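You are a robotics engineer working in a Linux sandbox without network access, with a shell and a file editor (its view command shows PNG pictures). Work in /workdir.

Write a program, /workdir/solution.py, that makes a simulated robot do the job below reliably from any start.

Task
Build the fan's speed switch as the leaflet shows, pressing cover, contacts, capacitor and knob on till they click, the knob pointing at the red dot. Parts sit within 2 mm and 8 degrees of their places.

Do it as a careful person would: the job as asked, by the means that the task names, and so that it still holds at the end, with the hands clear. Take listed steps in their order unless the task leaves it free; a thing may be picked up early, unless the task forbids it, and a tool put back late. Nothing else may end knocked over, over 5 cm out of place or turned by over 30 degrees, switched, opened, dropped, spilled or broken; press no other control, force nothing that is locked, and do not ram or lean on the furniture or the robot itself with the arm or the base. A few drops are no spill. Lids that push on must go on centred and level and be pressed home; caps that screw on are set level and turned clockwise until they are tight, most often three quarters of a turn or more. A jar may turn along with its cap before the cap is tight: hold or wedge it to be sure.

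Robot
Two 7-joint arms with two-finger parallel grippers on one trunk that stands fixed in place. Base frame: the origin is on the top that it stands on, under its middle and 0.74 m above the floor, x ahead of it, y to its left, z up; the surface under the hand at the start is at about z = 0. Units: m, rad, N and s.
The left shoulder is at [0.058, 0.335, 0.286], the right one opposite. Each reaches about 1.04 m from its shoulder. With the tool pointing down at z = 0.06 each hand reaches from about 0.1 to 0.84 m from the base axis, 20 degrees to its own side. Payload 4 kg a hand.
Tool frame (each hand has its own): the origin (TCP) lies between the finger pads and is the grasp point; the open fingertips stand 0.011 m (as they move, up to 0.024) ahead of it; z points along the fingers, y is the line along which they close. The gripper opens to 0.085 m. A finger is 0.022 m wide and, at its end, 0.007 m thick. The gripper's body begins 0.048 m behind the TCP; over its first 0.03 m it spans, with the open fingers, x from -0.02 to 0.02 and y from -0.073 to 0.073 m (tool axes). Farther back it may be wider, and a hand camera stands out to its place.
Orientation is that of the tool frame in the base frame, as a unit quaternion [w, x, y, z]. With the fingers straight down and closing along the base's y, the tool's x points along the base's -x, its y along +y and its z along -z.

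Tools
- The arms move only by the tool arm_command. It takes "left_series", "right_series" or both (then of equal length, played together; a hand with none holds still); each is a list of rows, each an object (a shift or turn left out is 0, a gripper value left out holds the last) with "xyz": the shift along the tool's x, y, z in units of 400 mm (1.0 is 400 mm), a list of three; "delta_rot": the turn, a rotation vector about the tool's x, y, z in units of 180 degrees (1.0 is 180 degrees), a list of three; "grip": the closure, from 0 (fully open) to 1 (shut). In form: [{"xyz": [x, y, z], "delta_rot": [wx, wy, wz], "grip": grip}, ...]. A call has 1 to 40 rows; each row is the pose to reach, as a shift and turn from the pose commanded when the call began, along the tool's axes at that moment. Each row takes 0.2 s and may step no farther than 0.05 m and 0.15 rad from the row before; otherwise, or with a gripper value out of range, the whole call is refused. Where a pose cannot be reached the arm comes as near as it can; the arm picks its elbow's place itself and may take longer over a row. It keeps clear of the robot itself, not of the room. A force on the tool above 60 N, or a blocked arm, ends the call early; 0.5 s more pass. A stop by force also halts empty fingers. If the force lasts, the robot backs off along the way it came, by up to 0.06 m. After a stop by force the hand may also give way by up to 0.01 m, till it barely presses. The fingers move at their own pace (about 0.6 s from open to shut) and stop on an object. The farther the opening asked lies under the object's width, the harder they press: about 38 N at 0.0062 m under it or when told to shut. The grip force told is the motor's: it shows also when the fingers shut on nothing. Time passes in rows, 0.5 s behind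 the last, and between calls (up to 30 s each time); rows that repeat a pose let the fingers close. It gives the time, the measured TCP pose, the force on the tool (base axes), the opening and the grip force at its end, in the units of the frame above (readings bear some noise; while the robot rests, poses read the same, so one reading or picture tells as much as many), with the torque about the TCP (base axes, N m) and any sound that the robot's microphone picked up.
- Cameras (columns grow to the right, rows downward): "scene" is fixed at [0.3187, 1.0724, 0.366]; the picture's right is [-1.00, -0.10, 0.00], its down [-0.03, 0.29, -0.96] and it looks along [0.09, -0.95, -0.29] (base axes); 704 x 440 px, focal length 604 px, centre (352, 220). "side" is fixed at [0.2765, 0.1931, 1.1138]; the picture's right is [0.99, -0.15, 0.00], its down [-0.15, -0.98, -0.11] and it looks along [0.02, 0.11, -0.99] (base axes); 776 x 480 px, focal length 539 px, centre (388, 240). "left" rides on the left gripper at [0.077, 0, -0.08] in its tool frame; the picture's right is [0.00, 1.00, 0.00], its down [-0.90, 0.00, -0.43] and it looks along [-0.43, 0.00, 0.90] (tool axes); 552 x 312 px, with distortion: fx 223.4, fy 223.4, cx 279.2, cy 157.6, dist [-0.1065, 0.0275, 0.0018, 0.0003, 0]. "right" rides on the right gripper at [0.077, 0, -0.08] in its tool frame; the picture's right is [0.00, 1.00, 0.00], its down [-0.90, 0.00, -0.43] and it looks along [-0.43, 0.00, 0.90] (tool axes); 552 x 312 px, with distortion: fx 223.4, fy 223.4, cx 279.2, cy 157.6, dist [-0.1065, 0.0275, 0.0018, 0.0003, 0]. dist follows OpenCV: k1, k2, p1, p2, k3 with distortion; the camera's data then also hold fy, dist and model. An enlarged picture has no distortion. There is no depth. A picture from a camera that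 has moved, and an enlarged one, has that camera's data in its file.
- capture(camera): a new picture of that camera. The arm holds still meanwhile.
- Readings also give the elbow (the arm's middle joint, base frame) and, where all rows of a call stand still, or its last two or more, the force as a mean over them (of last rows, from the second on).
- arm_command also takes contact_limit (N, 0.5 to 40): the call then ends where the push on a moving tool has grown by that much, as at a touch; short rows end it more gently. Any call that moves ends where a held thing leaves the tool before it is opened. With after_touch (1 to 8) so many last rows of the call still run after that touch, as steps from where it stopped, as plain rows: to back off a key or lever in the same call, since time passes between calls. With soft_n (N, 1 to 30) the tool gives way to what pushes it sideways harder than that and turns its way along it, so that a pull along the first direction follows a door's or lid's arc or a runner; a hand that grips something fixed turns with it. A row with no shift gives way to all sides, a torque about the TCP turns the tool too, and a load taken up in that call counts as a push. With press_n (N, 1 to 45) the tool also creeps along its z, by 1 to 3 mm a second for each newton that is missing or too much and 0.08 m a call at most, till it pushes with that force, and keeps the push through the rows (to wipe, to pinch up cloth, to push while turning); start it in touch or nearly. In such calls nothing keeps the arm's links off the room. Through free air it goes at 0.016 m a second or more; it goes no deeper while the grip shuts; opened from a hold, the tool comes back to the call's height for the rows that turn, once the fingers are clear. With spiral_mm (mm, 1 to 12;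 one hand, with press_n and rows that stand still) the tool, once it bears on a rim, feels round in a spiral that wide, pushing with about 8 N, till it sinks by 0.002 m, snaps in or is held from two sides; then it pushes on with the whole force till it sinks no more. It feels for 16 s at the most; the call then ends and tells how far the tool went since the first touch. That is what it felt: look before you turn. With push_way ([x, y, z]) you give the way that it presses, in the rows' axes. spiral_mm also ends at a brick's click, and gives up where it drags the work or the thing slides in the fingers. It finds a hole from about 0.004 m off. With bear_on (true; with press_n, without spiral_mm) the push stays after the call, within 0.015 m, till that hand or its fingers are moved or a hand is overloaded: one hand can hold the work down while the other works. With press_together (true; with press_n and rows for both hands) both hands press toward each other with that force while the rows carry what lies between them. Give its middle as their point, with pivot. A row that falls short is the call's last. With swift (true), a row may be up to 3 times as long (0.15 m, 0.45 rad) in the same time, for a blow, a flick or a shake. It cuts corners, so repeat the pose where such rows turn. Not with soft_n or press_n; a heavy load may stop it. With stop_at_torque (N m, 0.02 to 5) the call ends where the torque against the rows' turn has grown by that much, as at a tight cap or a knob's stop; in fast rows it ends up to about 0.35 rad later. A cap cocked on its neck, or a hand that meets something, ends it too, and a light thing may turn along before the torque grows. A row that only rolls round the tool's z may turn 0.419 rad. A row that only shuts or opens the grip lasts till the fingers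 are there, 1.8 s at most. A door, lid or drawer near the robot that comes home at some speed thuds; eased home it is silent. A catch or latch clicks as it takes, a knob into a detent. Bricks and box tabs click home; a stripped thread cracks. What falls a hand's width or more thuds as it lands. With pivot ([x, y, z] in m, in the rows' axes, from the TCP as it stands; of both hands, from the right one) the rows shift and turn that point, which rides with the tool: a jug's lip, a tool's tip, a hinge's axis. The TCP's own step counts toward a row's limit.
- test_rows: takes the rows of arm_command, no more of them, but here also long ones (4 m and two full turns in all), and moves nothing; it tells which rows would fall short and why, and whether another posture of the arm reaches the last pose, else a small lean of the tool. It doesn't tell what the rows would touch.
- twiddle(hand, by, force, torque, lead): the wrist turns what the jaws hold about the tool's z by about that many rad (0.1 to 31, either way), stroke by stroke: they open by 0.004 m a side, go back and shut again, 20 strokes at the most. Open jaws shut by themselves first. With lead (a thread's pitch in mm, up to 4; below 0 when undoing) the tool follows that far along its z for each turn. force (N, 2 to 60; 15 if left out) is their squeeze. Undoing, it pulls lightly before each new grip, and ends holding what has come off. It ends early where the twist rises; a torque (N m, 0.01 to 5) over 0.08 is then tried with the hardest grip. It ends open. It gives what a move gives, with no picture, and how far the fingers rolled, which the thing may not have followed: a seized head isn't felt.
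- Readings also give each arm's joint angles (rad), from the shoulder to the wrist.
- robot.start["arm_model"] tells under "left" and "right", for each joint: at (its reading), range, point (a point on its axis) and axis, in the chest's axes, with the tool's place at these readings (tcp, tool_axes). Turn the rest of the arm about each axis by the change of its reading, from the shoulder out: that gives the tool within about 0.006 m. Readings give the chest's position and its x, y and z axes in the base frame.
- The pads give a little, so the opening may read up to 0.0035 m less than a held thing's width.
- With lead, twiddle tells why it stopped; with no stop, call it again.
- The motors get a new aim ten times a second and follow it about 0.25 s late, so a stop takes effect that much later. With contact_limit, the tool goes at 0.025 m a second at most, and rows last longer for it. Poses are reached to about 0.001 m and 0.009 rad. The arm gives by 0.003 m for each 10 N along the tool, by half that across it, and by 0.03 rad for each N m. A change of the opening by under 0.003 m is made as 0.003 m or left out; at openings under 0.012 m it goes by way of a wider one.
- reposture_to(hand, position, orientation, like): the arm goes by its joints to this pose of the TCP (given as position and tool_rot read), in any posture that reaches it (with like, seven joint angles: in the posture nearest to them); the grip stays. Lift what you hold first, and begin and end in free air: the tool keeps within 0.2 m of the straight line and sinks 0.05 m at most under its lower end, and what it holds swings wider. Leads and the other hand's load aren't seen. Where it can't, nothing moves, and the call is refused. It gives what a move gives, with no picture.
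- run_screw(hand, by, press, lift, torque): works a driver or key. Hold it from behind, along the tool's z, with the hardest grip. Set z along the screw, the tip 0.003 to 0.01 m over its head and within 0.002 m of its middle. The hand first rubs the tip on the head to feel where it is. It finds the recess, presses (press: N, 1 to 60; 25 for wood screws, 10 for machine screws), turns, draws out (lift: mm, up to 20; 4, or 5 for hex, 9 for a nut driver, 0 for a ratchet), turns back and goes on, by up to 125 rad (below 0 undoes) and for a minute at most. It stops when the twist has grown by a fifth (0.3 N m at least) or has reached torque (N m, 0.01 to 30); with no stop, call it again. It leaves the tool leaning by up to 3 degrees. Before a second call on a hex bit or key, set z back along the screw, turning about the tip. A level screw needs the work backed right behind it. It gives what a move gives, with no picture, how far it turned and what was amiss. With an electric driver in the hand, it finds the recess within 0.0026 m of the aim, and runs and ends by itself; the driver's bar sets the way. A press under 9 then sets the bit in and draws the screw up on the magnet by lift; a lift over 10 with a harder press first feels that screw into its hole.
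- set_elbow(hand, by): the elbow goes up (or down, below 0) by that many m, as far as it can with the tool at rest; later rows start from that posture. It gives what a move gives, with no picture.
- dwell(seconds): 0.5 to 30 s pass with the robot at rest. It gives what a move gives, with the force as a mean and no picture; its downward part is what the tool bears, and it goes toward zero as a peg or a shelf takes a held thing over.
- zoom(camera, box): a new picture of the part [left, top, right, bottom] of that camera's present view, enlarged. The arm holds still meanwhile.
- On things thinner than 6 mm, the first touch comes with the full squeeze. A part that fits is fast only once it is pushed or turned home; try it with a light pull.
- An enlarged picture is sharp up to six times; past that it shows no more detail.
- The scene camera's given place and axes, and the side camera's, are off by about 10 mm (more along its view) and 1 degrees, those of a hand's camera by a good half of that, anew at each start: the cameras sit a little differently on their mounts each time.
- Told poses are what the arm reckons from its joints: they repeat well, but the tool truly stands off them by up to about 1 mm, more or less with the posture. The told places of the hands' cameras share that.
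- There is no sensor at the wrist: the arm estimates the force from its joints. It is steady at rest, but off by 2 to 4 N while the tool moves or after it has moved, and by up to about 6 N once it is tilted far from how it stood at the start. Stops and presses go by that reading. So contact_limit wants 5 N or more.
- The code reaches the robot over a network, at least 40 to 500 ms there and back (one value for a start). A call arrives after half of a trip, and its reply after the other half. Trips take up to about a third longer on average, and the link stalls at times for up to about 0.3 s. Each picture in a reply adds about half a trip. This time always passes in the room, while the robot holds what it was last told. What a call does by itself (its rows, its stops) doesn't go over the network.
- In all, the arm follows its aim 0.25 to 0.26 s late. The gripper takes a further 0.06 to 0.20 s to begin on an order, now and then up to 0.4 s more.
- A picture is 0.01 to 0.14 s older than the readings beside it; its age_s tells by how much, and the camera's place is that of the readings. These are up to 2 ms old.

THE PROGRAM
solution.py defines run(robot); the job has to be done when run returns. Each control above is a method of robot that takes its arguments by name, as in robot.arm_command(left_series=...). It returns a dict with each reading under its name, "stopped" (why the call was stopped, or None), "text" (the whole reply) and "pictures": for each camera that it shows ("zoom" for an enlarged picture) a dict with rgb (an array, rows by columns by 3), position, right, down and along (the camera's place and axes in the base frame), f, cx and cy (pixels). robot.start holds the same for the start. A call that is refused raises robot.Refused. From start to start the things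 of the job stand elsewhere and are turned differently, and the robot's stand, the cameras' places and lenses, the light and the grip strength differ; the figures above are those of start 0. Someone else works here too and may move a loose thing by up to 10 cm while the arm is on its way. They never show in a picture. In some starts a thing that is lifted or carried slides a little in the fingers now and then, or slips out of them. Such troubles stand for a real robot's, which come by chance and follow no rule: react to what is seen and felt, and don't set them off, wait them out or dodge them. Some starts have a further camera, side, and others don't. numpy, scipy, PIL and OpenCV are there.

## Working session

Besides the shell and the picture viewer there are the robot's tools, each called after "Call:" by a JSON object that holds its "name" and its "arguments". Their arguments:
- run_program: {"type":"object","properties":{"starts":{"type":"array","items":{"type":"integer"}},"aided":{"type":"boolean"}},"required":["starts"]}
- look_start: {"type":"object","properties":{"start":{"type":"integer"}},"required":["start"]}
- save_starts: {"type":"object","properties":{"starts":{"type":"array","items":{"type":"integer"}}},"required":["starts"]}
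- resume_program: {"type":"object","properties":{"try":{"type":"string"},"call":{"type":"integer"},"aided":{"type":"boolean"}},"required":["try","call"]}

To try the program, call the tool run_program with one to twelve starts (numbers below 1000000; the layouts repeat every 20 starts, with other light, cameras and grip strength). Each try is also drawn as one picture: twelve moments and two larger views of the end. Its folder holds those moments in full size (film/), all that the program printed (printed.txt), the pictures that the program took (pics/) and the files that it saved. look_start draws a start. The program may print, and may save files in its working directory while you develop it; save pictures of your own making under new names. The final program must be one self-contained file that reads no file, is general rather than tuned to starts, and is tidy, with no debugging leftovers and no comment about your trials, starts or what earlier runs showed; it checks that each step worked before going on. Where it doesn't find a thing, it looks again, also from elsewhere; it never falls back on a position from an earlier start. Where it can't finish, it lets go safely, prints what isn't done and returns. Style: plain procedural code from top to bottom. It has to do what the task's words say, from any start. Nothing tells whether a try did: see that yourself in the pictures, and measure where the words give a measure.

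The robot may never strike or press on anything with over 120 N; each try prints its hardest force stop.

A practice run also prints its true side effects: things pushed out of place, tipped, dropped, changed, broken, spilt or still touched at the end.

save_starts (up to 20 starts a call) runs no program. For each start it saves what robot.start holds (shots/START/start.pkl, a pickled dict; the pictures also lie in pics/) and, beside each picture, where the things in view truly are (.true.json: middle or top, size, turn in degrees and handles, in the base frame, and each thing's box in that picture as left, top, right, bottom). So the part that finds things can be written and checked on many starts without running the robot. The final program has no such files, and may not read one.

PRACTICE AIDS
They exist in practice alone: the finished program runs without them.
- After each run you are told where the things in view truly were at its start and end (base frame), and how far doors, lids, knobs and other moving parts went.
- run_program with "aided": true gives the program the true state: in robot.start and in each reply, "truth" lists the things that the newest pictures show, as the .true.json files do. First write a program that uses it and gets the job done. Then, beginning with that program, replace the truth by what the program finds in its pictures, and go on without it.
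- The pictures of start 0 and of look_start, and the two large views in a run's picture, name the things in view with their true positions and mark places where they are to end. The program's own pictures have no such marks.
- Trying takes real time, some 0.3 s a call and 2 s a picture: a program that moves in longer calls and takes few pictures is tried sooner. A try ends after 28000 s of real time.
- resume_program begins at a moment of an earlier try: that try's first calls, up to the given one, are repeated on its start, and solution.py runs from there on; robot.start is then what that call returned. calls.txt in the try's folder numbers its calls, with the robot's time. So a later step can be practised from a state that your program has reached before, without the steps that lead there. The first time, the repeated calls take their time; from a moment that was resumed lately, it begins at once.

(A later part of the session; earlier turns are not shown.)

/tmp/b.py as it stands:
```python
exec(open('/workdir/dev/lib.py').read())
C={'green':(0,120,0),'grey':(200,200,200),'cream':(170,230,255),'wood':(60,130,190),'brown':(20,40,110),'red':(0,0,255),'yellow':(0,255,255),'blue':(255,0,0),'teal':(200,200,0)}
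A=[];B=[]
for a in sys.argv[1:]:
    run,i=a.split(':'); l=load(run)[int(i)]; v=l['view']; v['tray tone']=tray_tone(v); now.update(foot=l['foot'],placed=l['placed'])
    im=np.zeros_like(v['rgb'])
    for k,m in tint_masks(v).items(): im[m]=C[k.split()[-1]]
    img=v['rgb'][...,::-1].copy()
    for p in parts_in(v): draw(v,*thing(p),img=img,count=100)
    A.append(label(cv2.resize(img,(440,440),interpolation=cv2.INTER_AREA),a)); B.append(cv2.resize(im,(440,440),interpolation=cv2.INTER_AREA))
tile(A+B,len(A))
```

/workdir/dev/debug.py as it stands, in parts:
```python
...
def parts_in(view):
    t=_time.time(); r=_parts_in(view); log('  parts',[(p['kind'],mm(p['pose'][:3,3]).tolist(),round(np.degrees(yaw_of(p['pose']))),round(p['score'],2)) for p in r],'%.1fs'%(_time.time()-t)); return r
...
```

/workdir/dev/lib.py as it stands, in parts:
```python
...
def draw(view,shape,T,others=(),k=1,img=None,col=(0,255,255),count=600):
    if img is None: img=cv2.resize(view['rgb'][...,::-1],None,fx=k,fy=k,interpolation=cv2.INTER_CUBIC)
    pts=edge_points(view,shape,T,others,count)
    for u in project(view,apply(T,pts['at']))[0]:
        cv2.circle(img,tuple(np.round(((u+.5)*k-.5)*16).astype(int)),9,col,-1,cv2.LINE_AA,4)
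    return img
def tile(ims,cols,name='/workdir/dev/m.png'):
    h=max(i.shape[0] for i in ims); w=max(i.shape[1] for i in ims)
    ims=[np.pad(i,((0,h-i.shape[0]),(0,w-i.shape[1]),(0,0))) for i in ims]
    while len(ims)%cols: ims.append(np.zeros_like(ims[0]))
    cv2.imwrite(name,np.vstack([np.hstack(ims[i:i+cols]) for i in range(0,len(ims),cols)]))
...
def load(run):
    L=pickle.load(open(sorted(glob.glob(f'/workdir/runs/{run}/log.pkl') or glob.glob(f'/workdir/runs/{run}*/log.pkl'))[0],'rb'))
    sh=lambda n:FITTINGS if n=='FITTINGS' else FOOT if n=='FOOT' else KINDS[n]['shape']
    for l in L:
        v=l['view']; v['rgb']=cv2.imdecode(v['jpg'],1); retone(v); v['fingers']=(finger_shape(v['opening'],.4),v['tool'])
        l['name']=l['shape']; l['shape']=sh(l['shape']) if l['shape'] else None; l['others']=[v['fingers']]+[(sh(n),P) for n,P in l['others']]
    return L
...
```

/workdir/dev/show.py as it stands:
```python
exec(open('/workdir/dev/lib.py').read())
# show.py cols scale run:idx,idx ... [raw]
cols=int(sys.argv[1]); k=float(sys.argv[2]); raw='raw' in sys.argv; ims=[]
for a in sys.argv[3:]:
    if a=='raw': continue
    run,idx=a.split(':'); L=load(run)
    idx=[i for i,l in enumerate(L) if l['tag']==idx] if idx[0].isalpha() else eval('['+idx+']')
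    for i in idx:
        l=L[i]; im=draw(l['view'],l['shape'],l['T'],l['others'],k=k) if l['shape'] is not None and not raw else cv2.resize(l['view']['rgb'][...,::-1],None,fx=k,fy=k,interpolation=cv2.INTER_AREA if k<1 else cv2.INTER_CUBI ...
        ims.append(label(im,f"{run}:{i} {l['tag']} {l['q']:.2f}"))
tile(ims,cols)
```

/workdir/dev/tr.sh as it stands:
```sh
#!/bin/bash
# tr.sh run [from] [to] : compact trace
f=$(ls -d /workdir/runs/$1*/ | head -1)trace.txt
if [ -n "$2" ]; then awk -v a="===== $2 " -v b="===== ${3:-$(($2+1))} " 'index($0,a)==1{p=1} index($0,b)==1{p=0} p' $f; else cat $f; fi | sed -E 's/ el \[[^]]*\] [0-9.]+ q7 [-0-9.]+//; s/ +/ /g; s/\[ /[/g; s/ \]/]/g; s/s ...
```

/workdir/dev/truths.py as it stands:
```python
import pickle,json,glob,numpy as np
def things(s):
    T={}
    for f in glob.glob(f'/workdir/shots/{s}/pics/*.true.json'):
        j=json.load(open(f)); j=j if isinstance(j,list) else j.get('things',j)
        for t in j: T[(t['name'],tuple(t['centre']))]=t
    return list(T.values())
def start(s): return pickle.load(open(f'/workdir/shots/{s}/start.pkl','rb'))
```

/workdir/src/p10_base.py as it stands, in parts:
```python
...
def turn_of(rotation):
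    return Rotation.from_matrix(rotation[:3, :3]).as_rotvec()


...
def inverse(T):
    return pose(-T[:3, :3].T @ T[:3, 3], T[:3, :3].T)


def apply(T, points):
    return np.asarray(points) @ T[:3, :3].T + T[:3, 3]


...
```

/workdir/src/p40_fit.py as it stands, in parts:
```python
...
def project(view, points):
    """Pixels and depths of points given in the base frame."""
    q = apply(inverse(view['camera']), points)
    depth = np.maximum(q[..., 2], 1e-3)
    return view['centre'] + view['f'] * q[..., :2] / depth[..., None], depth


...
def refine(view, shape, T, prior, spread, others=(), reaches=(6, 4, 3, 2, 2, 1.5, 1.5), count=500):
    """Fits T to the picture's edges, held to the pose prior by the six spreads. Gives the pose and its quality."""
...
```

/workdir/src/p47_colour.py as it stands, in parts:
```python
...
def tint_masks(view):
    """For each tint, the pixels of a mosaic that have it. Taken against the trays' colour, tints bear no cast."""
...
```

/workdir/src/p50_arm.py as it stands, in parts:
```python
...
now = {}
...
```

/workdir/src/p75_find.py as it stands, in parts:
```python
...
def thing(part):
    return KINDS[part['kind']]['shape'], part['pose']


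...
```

```bash
cd /workdir; dev/tr.sh 017 11 13 | grep "hold\|out \|press\|sits\|=====\|TOUCH" | cut -c1-200;  dev/tr.sh 017 13 | head -48 | cut -c1-330
```

```text
===== 11 contact t 589.4
 hold [0.1 -0.2 0.] [-0.8 0. 0.4]
 hold [-0. 0. 0.] [-0.5 -0.4 0.3]
 out [0.6 0.2 1.6 -1.1 0.6 3.2] False
 out [0.6 0.2 1.6 -1.1 0.6 3.2] False
 send l press_home 3 gap 0.0000 to [346.7 203. 87.6] err [-0.1 -0.2 0.1] F [1.5, -2.0, -1.4] op 0.0 t 622.4
 send l press_home 2 to [346.4 203.6 81.8] err [-0.8 0.1 -0.1] F [-0.2, -1.5, -0.9] op 0.0 t 623.7
 send l feel_down 7 cl7 to [346.4 203.6 68.8] err [-0.2 -0.2 4.7] F [0.4, -1.7, 0.4] op 0.0 ["TOUCH row 6] t 625.9
 send l press_home 5 {'press_n': 15} to [346.4 203.6 73.5] err [0.3 -0.4 -0.5] F [-0.9, -0.3, 14.8] op 0.0 t 627.8
 send l press_home 5 {'press_n': 25} to [346.7 203.2 68.3] err [-0.4 0.2 3.5] F [-4.9, 2.1, 24.5] op 0.0 ['heard: snap'] t 629.7
 send l press_home 5 to [346.4 203.6 91.8] err [0.2 -0.3 -1.1] F [0.9, -1.2, -2.8] op 0.0 t 631.6
 locate#151 sits_right contact q 0.76 d [0.2 0.1 0.5 -7.8 -4.6 6.8] 0.1s
===== 12 contact t 633.0
 hold [-0. 0.2 0.] [0.6 -0.8 0.2]
 hold [-0. -0.1 0.] [0.3 -1. -0.3]
 out [1.2 0.1 1.9 2.8 -6. 2.9] False
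 out [1.2 0.1 1.9 2.8 -6. 2.9] False
 send l press_home 3 gap 0.0000 to [329.3 184.2 87.5] err [-0.3 -0. -0.1] F [0.2, -1.7, -2.9] op 0.0 t 665.7
 send l press_home 2 to [329.5 184. 81.7] err [-0.1 0. -0.4] F [0.7, -1.1, 0.1] op 0.0 t 667.0
 send l feel_down 7 cl7 to [329.5 184. 68.7] err [0.1 -0.5 4.6] F [1.2, -2.6, -0.2] op 0.0 ["TOUCH row 7] t 669.3
 send l press_home 5 {'press_n': 15} to [329.5 184. 73.3] err [0.4 -0.7 -1.4] F [-2.3, -1.1, 15.2] op 0.0 ['heard: snap'] t 671.2
 send l press_home 5 to [329.5 184. 91.7] err [-0.5 0.3 -0.9] F [-0.3, -1.8, -2.3] op 0.0 t 673.1
 locate#160 sits_right contact q 0.75 d [0.1 0. 0.5 -8.1 -4.1 6.2] 0.1s
===== 13 capacitor t 674.4
 grip left cost 0.9 gap 32 lean [-0. 0.] rolls 1.76 1.13 1.0s
 send l pick_up 8 gap 0.0320 to [292.5 135.5 100.] err [-0.4 0.1 0.1] F [1.0, 0.4, -0.2] op 0.0318 t 678.5
 send l pick_up 8 gap 0.0320 to [242.3 67.8 100.] err [0.6 0. 0.4] F [-1.0, 0.0, -0.1] op 0.0318 t 681.1
 locate#161 sight_part capacitor q 0.74 d [-0.1 -0.1 -0.3 0. 0. -10.3] 0.1s
 send l pick_up 2 to [242.3 67.8 90.1] err [-0.1 0.7 0.6] F [0.2, -2.8, -0.7] op 0.0318 t 683.2
 send l feel_down 11 cl10 to [242.3 67.8 41.1] err [-0.6 0.3 0.6] F [-0.9, -1.1, 0.9] op 0.0318 t 686.3
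 locate#162 sight_part capacitor q 0.83 d [0.5 -0.2 -0.1 0.1 -0.1 2.1] 0.1s
 send l pick_up 3 gap 0.0000 to [242.3 67.8 41.1] err [-0.5 0.1 0.8] F [-0.5, -0.7, 1.6] op 0.0199 t 689.0
 send l set_in 13 to [420.1 231.9 113.] err [0.6 0.5 -1.3] F [-1.4, -2.2, -1.6] op 0.0199 t 692.6
 locate#163 sight_held capacitor q 0.80 d [0.7 -0.1 0. 1.9 -2.4 -0.4] 0.0s
 locate#164 sight_held capacitor q 0.86 d [-5.8 -0.1 1.4 1.6 358. -0.3] 0.1s
 hold [-0.7 -0.1 -0.] [-1.9 -2.4 0.4]
 locate#165 sight_foot FITTINGS q 0.74 d [0.3 1. -0.1 -0. -0.1 0.5] 0.1s
 send l set_in 2 to [421.2 231.4 112.8] err [-0. -0.4 -1.2] F [-1.0, -2.0, -1.4] op 0.0199 t 695.4
 send l feel_down 9 cl10 to [421.2 231.4 74.4] err [-0.2 0. -0.2] F [0.5, -0.6, 1.4] op 0.0199 t 698.1
 locate#166 sight_held capacitor q 0.76 d [-0. 0. 0. 0.8 -2.3 -0.1] 0.0s
 locate#167 sight_held capacitor q 0.79 d [-6.6 0.1 1.6 0.7 361.7 -0.9] 0.1s
 hold [0. 0. -0.] [-0.8 -2.3 0.1]
 locate#168 sight_foot FITTINGS q 0.76 d [0.7 0.2 -0.1 0.4 -0.2 0.9] 0.1s
 send l set_in 2 to [420.8 230.7 74.4] err [0.2 -0.4 -0.3] F [0.6, -2.1, 1.0] op 0.0199 t 700.9
 send l feel_down 2 cl10 to [420.8 230.7 71.4] err [-0.1 -0.3 -0.5] F [1.3, -1.6, 0.9] op 0.0199 t 702.2
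 send l feel_down 5 cl10 to [420.8 230.7 61.7] err [-0.5 -0.5 5.3] F [-0.3, -0.7, 0.6] op 0.0199 ["TOUCH row 5] t 704.1
 out [1.1 -0. 5.6 1. -8.3 -5.5] False
 send l set_in 5 {'press_n': 12, 'spiral_mm': 2} to [420.8 230.7 67.] err [-0.5 -0.4 -1.9] F [-3.3, -3.5, 10.4] op 0.0199 ['the left tool went since the first touch: [0.0001, 0.0001, -0.0019]'] t 721.7
 out [1.1 0. 3.7 3.7 -11.8 -11.8] False
!!! TROUBLE set_in the capacitor does not go in
 send l lift_clear 7 to [420.3 230.3 113.3] err [1. 0.4 -0.1] F [-1.2, -0.8, -4.3] op 0.0199 t 724.0
 send l set_in 4 to [420.8 230.7 113.2] err [0.4 -0.1 -0.5] F [-2.1, -1.6, -2.0] op 0.0199 t 725.7
 locate#169 sight_held capacitor q 0.83 d [0.1 -0. 0. 0.4 -0.8 0.3] 0.0s
 locate#170 sight_held capacitor q 0.87 d [-6.4 -0. 1.4 -0.3 362.9 -0.2] 0.1s
 hold [-0.1 -0. -0.] [-0.4 -0.8 -0.3]
 locate#171 sight_foot FITTINGS q 0.79 d [-0.8 -0.6 0.1 0.1 0. 6.4] 0.1s
 send l set_in 2 to [420.8 232.2 113.] err [-0.2 0.3 0.6] F [1.2, -2.9, -3.2] op 0.0199 t 728.5
 send l feel_down 9 cl10 to [420.8 232.2 74.5] err [-0.1 -0. -0.5] F [0.3, -2.1, 0.3] op 0.0199 t 731.2
 locate#172 sight_held capacitor q 0.78 d [-0. 0. 0. 0.1 -0.1 0.3] 0.0s
 locate#173 sight_held capacitor q 0.80 d [-6.6 0. 1.6 -0. 365.7 -0.3] 0.1s
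 hold [0. 0. -0.] [-0.1 -0.1 -0.3]
 locate#174 sight_foot FITTINGS q 0.75 d [0.4 0.1 0.1 0.2 -0. 1.8] 0.1s
 send l set_in 2 to [420.6 232. 74.5] err [0. 0.2 -0.6] F [-0.2, -2.8, 0.0] op 0.0199 t 733.9
 send l feel_down 2 cl10 to [420.6 232. 71.6] err [-0.2 0.4 -0.3] F [1.2, -2.7, -0.5] op 0.0199 t 735.2
 send l feel_down 5 cl10 to [420.6 232. 61.9] err [-0.6 -0.6 5.1] F [0.5, -2.0, -0.8] op 0.0199 ["TOUCH row 5] t 737.1
 out [0.9 -0.1 5.4 0.4 -2. 4.9] False
 send l set_in 5 {'press_n': 12, 'spiral_mm': 2} to [420.6 232. 67.] err [-0.2 -0.4 -1.5] F [-6.2, -2.0, 11.3] op 0.0199 ['the left tool went since the first touch: [0.0004, 0.0, -0.0017]'] t 754.6
 out [0.8 -0.2 4. -8.3 -11.2 12.] False
!!! TROUBLE set_in the capacitor does not go in
 send l lift_clear 7 to [420.4 231.6 113.3] err [2.1 0.3 -0.2] F [-1.9, -1.2, -1.5] op 0.0199 t 757.0
 send l set_in 4 to [420.6 232. 113.1] err [0.3 0.1 0.1] F [1.8, -1.6, -1.6] op 0.0199 t 758.8
```

```bash
cd /workdir; dev/tr.sh 017 | grep mount; cat > /tmp/a.py <<'E'
exec(open('/workdir/dev/lib.py').read())
L=load('017')
prev=None
for i,l in enumerate(L):
    if l['tag'] not in('sight_part','sight_held','sits_right') or i>168: continue
    v=l['view']
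    if prev is not None and np.array_equal(prev['jpg'],v['jpg']): continue
    prev=v; T=l['T']
    if l['tag']=='sits_right': T=l['guess']
    F,q=refine(v,l['shape'],T,T,(.01,.01,.01,.1,.1,.1),l['others'],(6,5,4,4,3,3,2,2,2,1.5,1.5,1.5),900)
    R=v['tool'][:3,:3].T
    print(i,l['tag'],l['name'],'q %.2f %.2f'%(l['q'],q),'z %.1f'%(F[2,3]*1e3),'d(tool)',np.round(R@(F[:3,3]-T[:3,3])*1e3,1),'rot',np.round(R@turn_of(F[:3,:3]@T[:3,:3].T)*1e3), 'H',np.round((inverse(v['tool'])@F)[:3,3]*1e3,1))
E
python /tmp/a.py;  python dev/show.py 3 0.9 017:68,69,70,107,110,115,112,129,163,164,136,137
```

```text
 mount left 4 rms 0.30 [-3.8 -5.3 12.4 -4.9 -9.2 -0.8] foot [346.9 220.1 0.] -130.4
7 sight_part latch bar q 0.63 0.68 z 1.6 d(tool) [-1.1  0.5  2.6] rot [-32. -11.   9.] H [ 3.2  4.3 98. ]
8 sight_part latch bar q 0.74 0.76 z 3.8 d(tool) [-0.1  0.2  0.4] rot [-31.   5.   3.] H [-0.7 -0.  30.6]
9 sight_held latch bar q 0.66 0.74 z 76.8 d(tool) [-0.4 -0.5 -2.1] rot [ 40. -40.   1.] H [-1.2 -0.8 27.8]
12 sight_held latch bar q 0.74 0.74 z 33.3 d(tool) [ 1.1  0.  -1.1] rot [ 1. 29. -1.] H [ 0.2 -0.3 28.9]
15 sits_right latch bar q 0.68 0.69 z 24.7 d(tool) [ 1.5  0.2 -1.3] rot [ 1.  7. -5.] H [-0.5 -0.1 75.4]
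16 sight_part spring q 0.68 0.70 z 2.5 d(tool) [-0.9  0.3  1.7] rot [-16.  -9.   7.] H [-0.9  0.8 97.6]
17 sight_part spring q 0.61 0.69 z 4.3 d(tool) [-0.1 -0.2 -0.1] rot [ 20. -24.  -2.] H [-0.4  0.2 28.4]
18 sight_held spring q 0.57 0.58 z 74.0 d(tool) [-0.3  0.1  0.2] rot [ -9.  -9. -15.] H [-1.5  0.2 28.6]
21 sight_held spring q 0.62 0.64 z 54.8 d(tool) [ 0.4  0.  -0.4] rot [ -3.  11. -30.] H [-2.2  0.1 31.3]
24 sight_held spring q 0.50 0.52 z 74.2 d(tool) [-0.4  0.   0.2] rot [ -8. -25.  -3.] H [-4.5  0.1 32. ]
27 sight_held spring q 0.65 0.63 z 54.5 d(tool) [ 0.   0.  -0.1] rot [ -4. -12.  -7.] H [-0.8 -0.1 25.5]
30 sight_held spring q 0.61 0.64 z 74.4 d(tool) [ 0.1 -0.  -0.3] rot [  4. -23. -12.] H [-0.8 -0.1 25.3]
33 sight_held spring q 0.60 0.64 z 54.1 d(tool) [ 0.2  0.  -0.4] rot [ -1. -22.  -9.] H [-0.8 -0.1 25.3]
36 sits_right spring q 0.73 0.72 z 24.7 d(tool) [ 0.9  0.3 -1. ] rot [-31. -35.   2.] H [-19.3   0.6  73.2]
37 sight_part spring q 0.69 0.70 z 2.7 d(tool) [-0.8  0.3  1.5] rot [-16. -12.  10.] H [-0.6  0.8 97.4]
38 sight_part spring q 0.63 0.67 z 4.5 d(tool) [ 0.1 -0.1 -0.3] rot [  6. -21.   6.] H [ 0.1  1.  28.1]
39 sight_held spring q 0.56 0.64 z 72.1 d(tool) [-1.9 -0.   1.7] rot [ -1. -41. -21.] H [-2.1  0.2 30.1]
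42 sight_held spring q 0.59 0.64 z 55.0 d(tool) [ 0.3 -0.1 -0.3] rot [  6.  17. -13.] H [-1.8  0.1 31.1]
45 sits_right spring q 0.77 0.78 z 24.8 d(tool) [ 1.   0.3 -1.4] rot [-12. -17.   8.] H [ 3.4  0.2 75.1]
46 sight_part spring q 0.69 0.69 z 3.2 d(tool) [-0.6  0.2  0.9] rot [-15.  -8.  -2.] H [-0.2 -0.2 96.3]
47 sight_part spring q 0.60 0.65 z 4.6 d(tool) [ 0.1 -0.2 -0.3] rot [ 12. -23.  -5.] H [ 0.   0.4 28. ]
48 sight_held spring q 0.67 0.66 z 74.1 d(tool) [ 0.2 -0.1 -0.2] rot [ 16.   0. -19.] H [-0.6 -0.1 28. ]
51 sight_held spring q 0.54 0.62 z 54.7 d(tool) [-0.4 -0.2  0.2] rot [  4. -11.  -3.] H [-1.   0.  28.4]
54 sits_right spring q 0.74 0.76 z 25.8 d(tool) [ 0.9 -0.  -2. ] rot [-17. -70. -23.] H [-1.3  0.5 73.8]
55 sight_part spring q 0.72 0.72 z 3.3 d(tool) [-0.4  0.1  0.8] rot [-8. -2. 11.] H [-0.1  0.1 96.1]
56 sight_part spring q 0.61 0.63 z 4.8 d(tool) [ 0.4  0.  -0.7] rot [-10. -20.  -7.] H [ 0.   0.9 27.5]
57 sight_held spring q 0.67 0.69 z 72.8 d(tool) [-0.4  0.   0.5] rot [-3.  1.  1.] H [-0.4  0.  28.3]
60 sight_held spring q 0.64 0.63 z 54.2 d(tool) [-0.3 -0.   0.3] rot [ 3. -6.  7.] H [-1.  -0.  28.1]
63 sits_right spring q 0.73 0.62 z 18.6 d(tool) [-2.7  0.4  5.1] rot [-11.   6. -16.] H [-4.4  1.  81.2]
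64 sight_part red key q 0.76 0.79 z 3.5 d(tool) [-0.2  0.   0.6] rot [-3.  9. -1.] H [-0.4  0.5 96.4]
65 sight_part red key q 0.10 0.11 z 4.1 d(tool) [-0.1 -0.1  0. ] rot [ 19. -10.  -5.] H [-1.2 -2.2 34. ]
67 sight_part red key q 0.76 0.79 z 3.4 d(tool) [-0.2  0.   0.7] rot [-4. 12. -0.] H [-1.7 -0.6 96.3]
68 sight_part red key q 0.69 0.71 z 4.2 d(tool) [0.  0.1 0.1] rot [-7.  7. -1.] H [-0.8 -0.3 34.5]
69 sight_held red key q 0.72 0.85 z 73.0 d(tool) [-1.   0.1  1.8] rot [-2. 26. -2.] H [-1.4 -0.  35.9]
72 sight_held red key q 0.83 0.82 z 55.3 d(tool) [ 0.4  0.  -0.7] rot [-3. -8.  0.] H [-1.  -0.  35.1]
75 sits_right red key q 0.79 0.78 z 36.8 d(tool) [ 0.4 -0.2 -0.1] rot [-4. 13. -4.] H [-1.2 -0.1 65.1]
76 sight_part white key q 0.61 0.61 z 4.1 d(tool) [-0.   0.   0.1] rot [-2.  3.  0.] H [-0.3  0.3 96.2]
77 sight_part white key q 0.66 0.65 z 4.0 d(tool) [-0.1  0.   0. ] rot [-13.  -4.  -9.] H [-0.8 -0.2 34.8]
78 sight_held white key q 0.63 0.80 z 73.1 d(tool) [-1.  -0.1  1.9] rot [ 2. 39.  4.] H [-1.4 -0.1 36.3]
81 sight_held white key q 0.67 0.68 z 55.2 d(tool) [ 0.3  0.1 -0.5] rot [ -5. -10.  -2.] H [-1.1  0.  35.7]
84 sits_right white key q 0.75 0.74 z 37.1 d(tool) [ 0.6 -0.5 -0.7] rot [-13.   1.  -5.] H [-0.5  0.2 64.5]
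85 sight_part yellow key q 0.70 0.69 z 3.9 d(tool) [-0.   0.   0.3] rot [-0.  7. -1.] H [-1.8 -0.4 96.2]
86 sight_part yellow key q 0.66 0.68 z 4.3 d(tool) [-0.3  0.1 -0.2] rot [-10. -54.  -7.] H [-0.1  0.  34.3]
87 sight_held yellow key q 0.72 0.85 z 74.1 d(tool) [-0.7  0.1  1.5] rot [ 1. 30. -1.] H [-0.5 -0.1 36.1]
90 sight_held yellow key q 0.78 0.75 z 54.7 d(tool) [-0.1  0.1  0.1] rot [-4.  0. -8.] H [-0.5  0.  36. ]
93 sits_right yellow key q 0.72 0.72 z 36.7 d(tool) [ 1.3 -0.5 -0.2] rot [-1. 45. -3.] H [ 1.2  0.2 64.8]
94 sight_part blue key q 0.73 0.74 z 3.5 d(tool) [-0.2  0.   0.5] rot [-4.  8. -0.] H [-0.3 -0.1 96.6]
95 sight_part blue key q 0.69 0.73 z 3.4 d(tool) [-0.3  0.   0.6] rot [-3. 18.  0.] H [-0.6 -0.  34.8]
96 sight_held blue key q 0.69 0.89 z 73.2 d(tool) [-0.9  0.1  1.6] rot [-1. 25.  1.] H [-0.9 -0.1 35.3]
99 sight_held blue key q 0.82 0.81 z 55.0 d(tool) [ 0.  0. -0.] rot [-1.  1. -1.] H [-0.9 -0.  35.3]
102 sits_right blue key q 0.77 0.79 z 36.6 d(tool) [ 1.2 -0.2  0.2] rot [-3. 32. -1.] H [ 0.2  0.6 65.1]
103 sight_part cover q 0.94 0.95 z 3.5 d(tool) [-0.   0.1  0.2] rot [-4.  3. -0.] H [-0.7  0.1 96.1]
104 sight_part cover q 0.91 0.92 z 3.4 d(tool) [0.1 0.  0. ] rot [-3.  4. -0.] H [-0.8  0.3 29.2]
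105 sight_held cover q 0.87 0.87 z 75.1 d(tool) [ 0.1 -0.  -0.1] rot [-0.  2.  0.] H [-0.7 -0.1 29.2]
108 sight_held cover q 0.86 0.86 z 66.3 d(tool) [ 0.   0.  -0.1] rot [-1.  1.  0.] H [-0.7 -0.1 29.2]
113 sight_held cover q 0.86 0.85 z 75.1 d(tool) [ 0. -0. -0.] rot [-1.  0. -0.] H [-0.7 -0.1 29.2]
118 sight_held cover q 0.86 0.86 z 75.2 d(tool) [ 0.  0. -0.] rot [-1.  0. -0.] H [-0.7 -0.1 29.2]
122 sight_held cover q 0.86 0.85 z 75.1 d(tool) [ 0.  0. -0.] rot [-1.  0. -0.] H [-0.7 -0.1 29.2]
127 sight_held cover q 0.86 0.85 z 75.1 d(tool) [ 0.  0. -0.] rot [-1.  0. -0.] H [-0.7 -0.1 29.2]
130 sight_held cover q 0.87 0.86 z 66.4 d(tool) [ 0.  0. -0.] rot [-1.  0. -0.] H [-0.7 -0.1 29.2]
133 sits_right cover q 0.91 0.91 z 23.8 d(tool) [ 0.3 -0.2 -0.4] rot [-5.  3.  1.] H [-1.   0.5 76.2]
134 sight_part contact q 0.78 0.78 z 4.4 d(tool) [ 0.1  0.  -0.2] rot [-2.  0. -0.] H [-0.1 -0.2 96.5]
135 sight_part contact q 0.78 0.79 z 4.1 d(tool) [-0.1  0.   0.1] rot [ -2. -10.  -1.] H [-0.4  1.  35.3]
136 sight_held contact q 0.54 0.77 z 74.6 d(tool) [-0.6 -0.7  0.8] rot [ 34.   4. -26.] H [-0.9 -0.4 35.9]
139 sight_held contact q 0.54 0.69 z 35.4 d(tool) [-0.5 -0.7  0.5] rot [ 35.   4. -27.] H [-0.8 -0.5 35.7]
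142 sits_right contact q 0.77 0.78 z 24.9 d(tool) [ 0.3 -0.  -1.4] rot [  1. -10.   1.] H [ 1.3  1.  75. ]
143 sight_part contact q 0.77 0.76 z 4.2 d(tool) [-0.  0. -0.] rot [-1. -5.  0.] H [ 0.3  0.3 96. ]
144 sight_part contact q 0.76 0.78 z 4.0 d(tool) [-0.2  0.   0.1] rot [ -1. -12.  -0.] H [-0.4  0.4 34.9]
145 sight_held contact q 0.65 0.74 z 74.0 d(tool) [-0.4  0.8  0.6] rot [-41.   8. -19.] H [-1.   0.6 35.6]
148 sight_held contact q 0.63 0.69 z 34.6 d(tool) [-0.2  0.4  0.3] rot [-18.   3.   3.] H [-0.8  0.2 35.3]
151 sits_right contact q 0.76 0.78 z 24.4 d(tool) [ 0.3  0.1 -0.9] rot [-2. -9. -5.] H [ 0.8  1.1 75. ]
152 sight_part contact q 0.80 0.79 z 4.6 d(tool) [ 0.1 -0.  -0.4] rot [-0. -1. -0.] H [ 0.7  0.5 95.3]
153 sight_part contact q 0.77 0.77 z 4.1 d(tool) [-0.1  0.   0.1] rot [-1. -7. -1.] H [ 0.1  0.7 34.3]
154 sight_held contact q 0.59 0.75 z 74.6 d(tool) [-0.6 -0.3  0.7] rot [  9.   5. -27.] H [-0.4 -0.1 34.7]
157 sight_held contact q 0.61 0.72 z 35.2 d(tool) [-0.3 -0.2  0.2] rot [  7.  -3. -26.] H [-0.1 -0.1 34.3]
160 sits_right contact q 0.75 0.74 z 25.8 d(tool) [ 1.4 -0.3 -2.3] rot [13.  2. -8.] H [ 2.7  1.  73.9]
161 sight_part capacitor q 0.74 0.76 z 3.1 d(tool) [-0.3  0.1  0.6] rot [-3.  2. -2.] H [-1.4  0.2 97.3]
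162 sight_part capacitor q 0.83 0.83 z 3.6 d(tool) [-0.1  0.1  0. ] rot [-2. -3. -1.] H [-1.   0.9 38. ]
163 sight_held capacitor q 0.80 0.84 z 73.8 d(tool) [-0.   0.2 -0. ] rot [-10.  -3.  -3.] H [-0.9  0.1 38. ]
166 sight_held capacitor q 0.76 0.78 z 36.5 d(tool) [ 0.1  0.4 -0.2] rot [-12.  -1. -13.] H [-0.8  0.3 37.9]
```

View /workdir/dev/m.png

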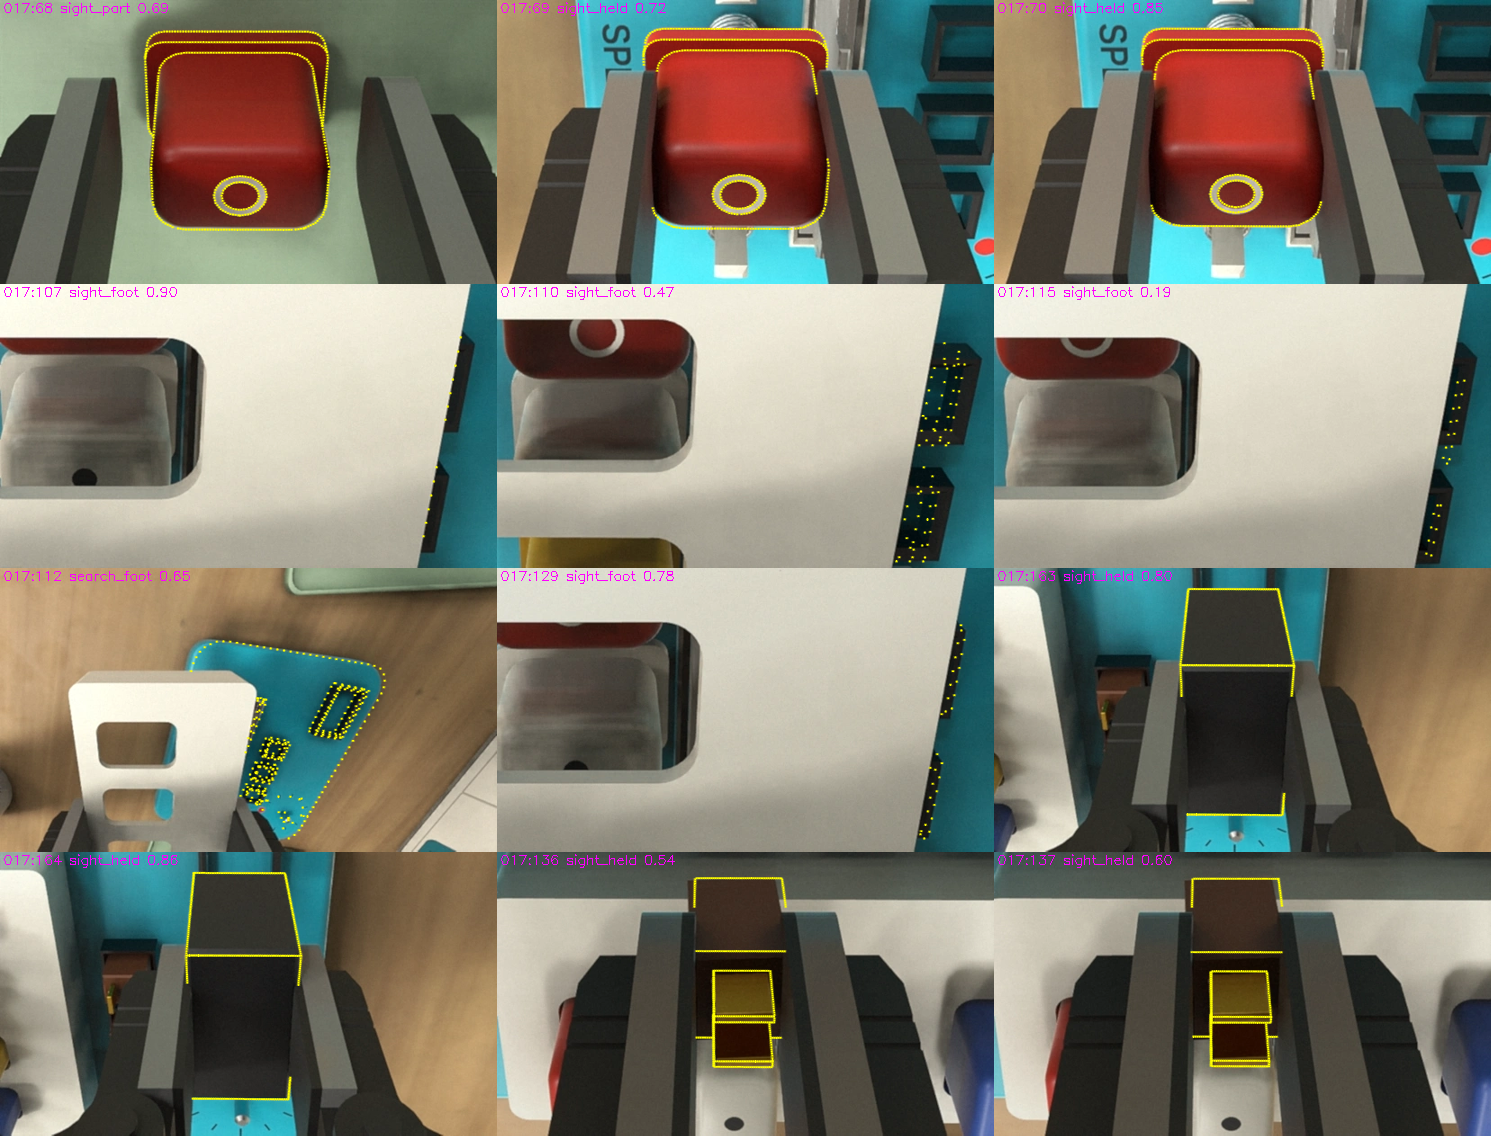

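```bash
cd /workdir; cat > /tmp/a.py <<'E'
exec(open('/workdir/dev/lib.py').read())
L=load('017'); ims=[]
for i in (17,18,47,56,27,57):
    v=L[i]['view']; c=project(v,apply(L[i]['T'],[0,0,.0065]))[0].astype(int)
    im=v['rgb'][max(0,c[1]-125):c[1]+125,c[0]-110:c[0]+110,::-1]
    ims.append(cv2.resize(im,None,fx=2.2,fy=2.2,interpolation=cv2.INTER_CUBIC))
tile(ims,3)
E
python /tmp/a.py
```

```text
(no output)
```

View /workdir/dev/m.png

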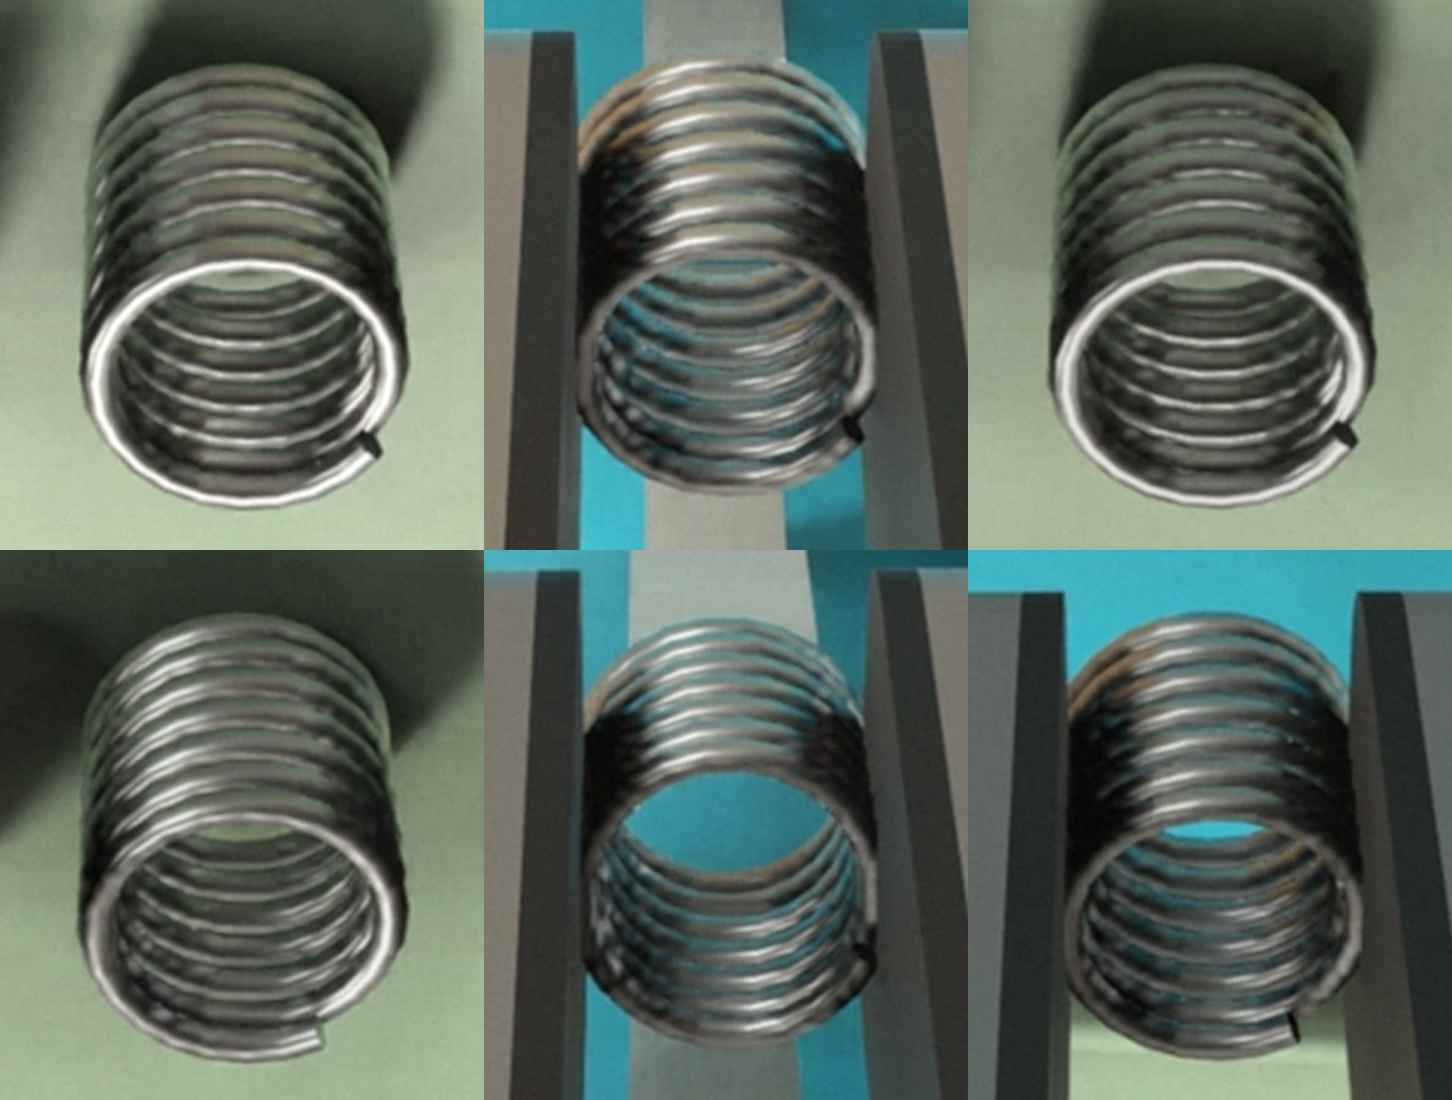

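```bash
cd /workdir; grep spiral runs/017_start20/trace.txt | sed -E 's/.*q7 [-0-9.]+//' | cut -c1-330; grep -A1 "parts \[" runs/017_start20/trace.txt | grep parts | sed 's/np.float64//g'; python /tmp/b.py 017:5; dev/tr.sh 017 5 6 | grep -B1 -A1 "out " | cut -c1-150
```

```text
 ['the left tool went since the first touch: [-0.001, -0.0014, -0.0075]', 'stopped in row 5 (left hand): it sank and bears again, or is held from two sides; the commanded pose is now the measured one'] t 137.3
 ['the left tool went since the first touch: [0.0002, 0.0004, -0.0246]', 'stopped in row 5 (left hand): it sank and bears again, or is held from two sides; the commanded pose is now the measured one'] t 156.5
 ['the left tool went since the first touch: [-0.0007, -0.0001, -0.0256]', 'stopped in row 5 (left hand): it sank and bears again, or is held from two sides; the commanded pose is now the measured one'] t 177.3
 ['the left tool went since the first touch: [-0.0012, -0.0012, -0.0245]', 'stopped in row 5 (left hand): it sank and bears again, or is held from two sides; the commanded pose is now the measured one'] t 215.1
 ['the left tool went since the first touch: [0.0001, 0.0001, -0.0019]'] t 721.7
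 ['the left tool went since the first touch: [0.0004, 0.0, -0.0017]'] t 754.6
 ['the left tool went since the first touch: [0.0002, 0.0, -0.0015]'] t 787.7
 ['the left tool went since the first touch: [0.0002, 0.0, -0.0018]'] t 820.8
 ['the left tool went since the first touch: [-0.0002, 0.0, -0.0018]'] t 853.9
 ['the left tool went since the first touch: [0.0002, 0.0002, -0.0019]'] t 887.2
  parts [('blue key', [569.4, 396.4, 4.2], 62, (0.84)), ('red key', [548.8, 357.7, 4.2], 62, (0.81)), ('yellow key', [528.0, 319.1, 4.2], 62, (0.75)), ('white key', [590.0, 434.9, 4.2], 62, (0.73)), ('spring', [473.4, 348.1, 4.2], 0, (0.72)), ('spring', [494.1, 386.9, 4.2], 0, (0.65)), ('spring', [514.6, 425.0, 4.2], 0, (0.56)), ('spring', [536.4, 463.4, 4.2], 0, (0.56)), ('contact', [607.1, 224.5, 4.2], 155, (0.48)), ('latch bar', [617.2, 340.5, 4.2], 62, (0.37))] 3.7s
  parts [('cover', [265.3, -16.8, 4.0], -135, (0.91)), ('contact', [132.1, 36.7, 4.2], 46, (0.8)), ('contact', [171.6, 76.5, 4.2], 46, (0.75)), ('knob', [180.8, 5.2, 4.2], -134, (0.73)), ('contact', [211.1, 116.1, 4.2], 46, (0.72)), ('capacitor', [242.3, 67.8, 4.1], 46, (0.6))] 4.3s
  parts [('blue key', [569.8, 396.8, 4.2], 61, (0.85)), ('white key', [590.5, 435.6, 4.2], 62, (0.82)), ('red key', [617.5, 335.6, 4.1], 69, (0.77)), ('yellow key', [528.7, 319.6, 4.2], 61, (0.72))] 1.0s
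 send l feel_down 7 cl10 to [339.5 280.5 72.6] err [-0.9 -0.8 0.1] F [-0.1, -3.6, 0.0] op 0.0248 t 339.2
 out [1.3 -0.1 0.4 2.5 -2.2 -4.9] False
 out [1.3 -0.1 0.4 2.5 -2.2 -4.9] False
 send l set_in 3 gap 0.0308 to [339.5 280.5 72.6] err [0.3 0.3 0.1] F [-0.1, -1.8, 0.0] op 0.0308 t 340.9Traceback (most recent call last):
  File "/tmp/b.py", line 7, in <module>
    for k,m in tint_masks(v).items(): im[m]=C[k.split()[-1]]
                                            ~^^^^^^^^^^^^^^^
KeyError: 'dark'
```

View /workdir/dev/m.png

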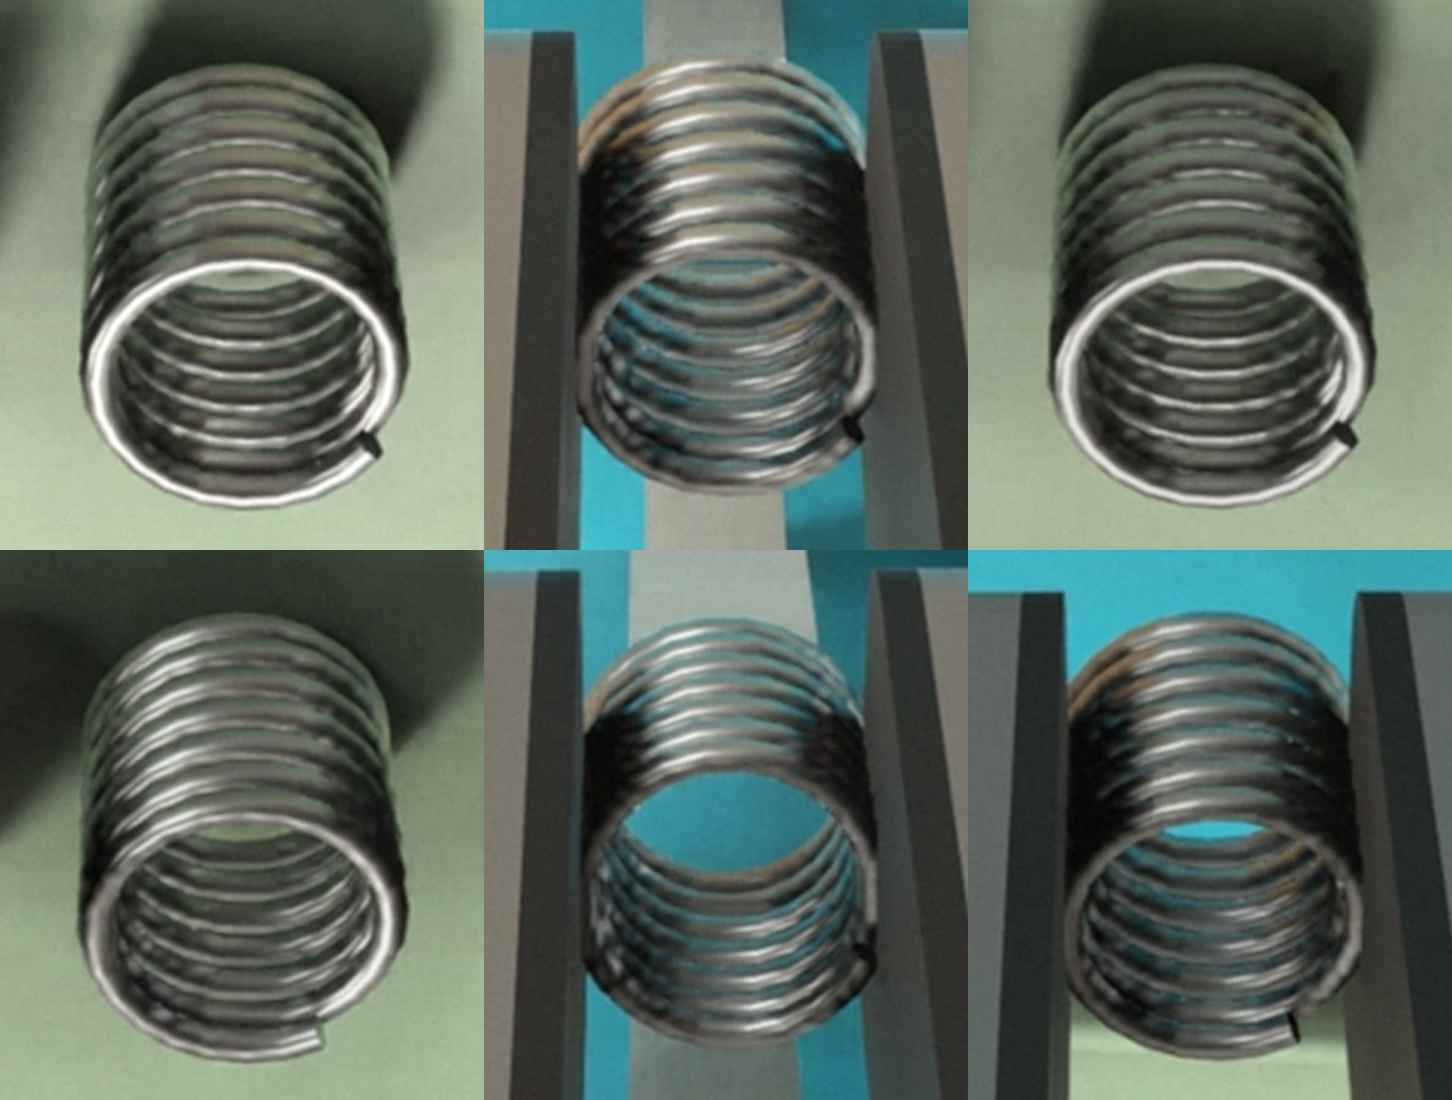

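```bash
cd /workdir; cat > dev/tint.py <<'E'
exec(open('/workdir/dev/lib.py').read())
C=dict(green=(90,140,90),grey=(200,200,200),cream=(170,240,255),wood=(60,110,160),brown=(20,40,110),red=(0,0,255),yellow=(0,220,255),blue=(255,60,0),teal=(200,200,0),dark=(0,0,0),glare=(255,255,255))
ims=[]
for a in sys.argv[1:]:
    run,i=a.split(':'); l=load(run)[int(i)]; v=l['view']; now.update(foot=l['foot'],placed=l['placed'],bench=l.get('bench',l['foot']))
    im=np.zeros_like(v['rgb'])
    for k,m in tint_masks(v).items(): im[m]=C[k]
    img=v['rgb'][...,::-1].copy()
    for p in parts_in(v):
        draw(v,*thing(p),img=img); cv2.putText(img,'%s %.2f'%(p['kind'],p['score']),tuple(project(v,p['pose'][:3,3])[0].astype(int)+(15,0)),0,.45,(255,0,255),1)
    ims+=[img,im]
tile(ims,2)
E
python dev/tint.py 017:5
```

```text
(no output)
```

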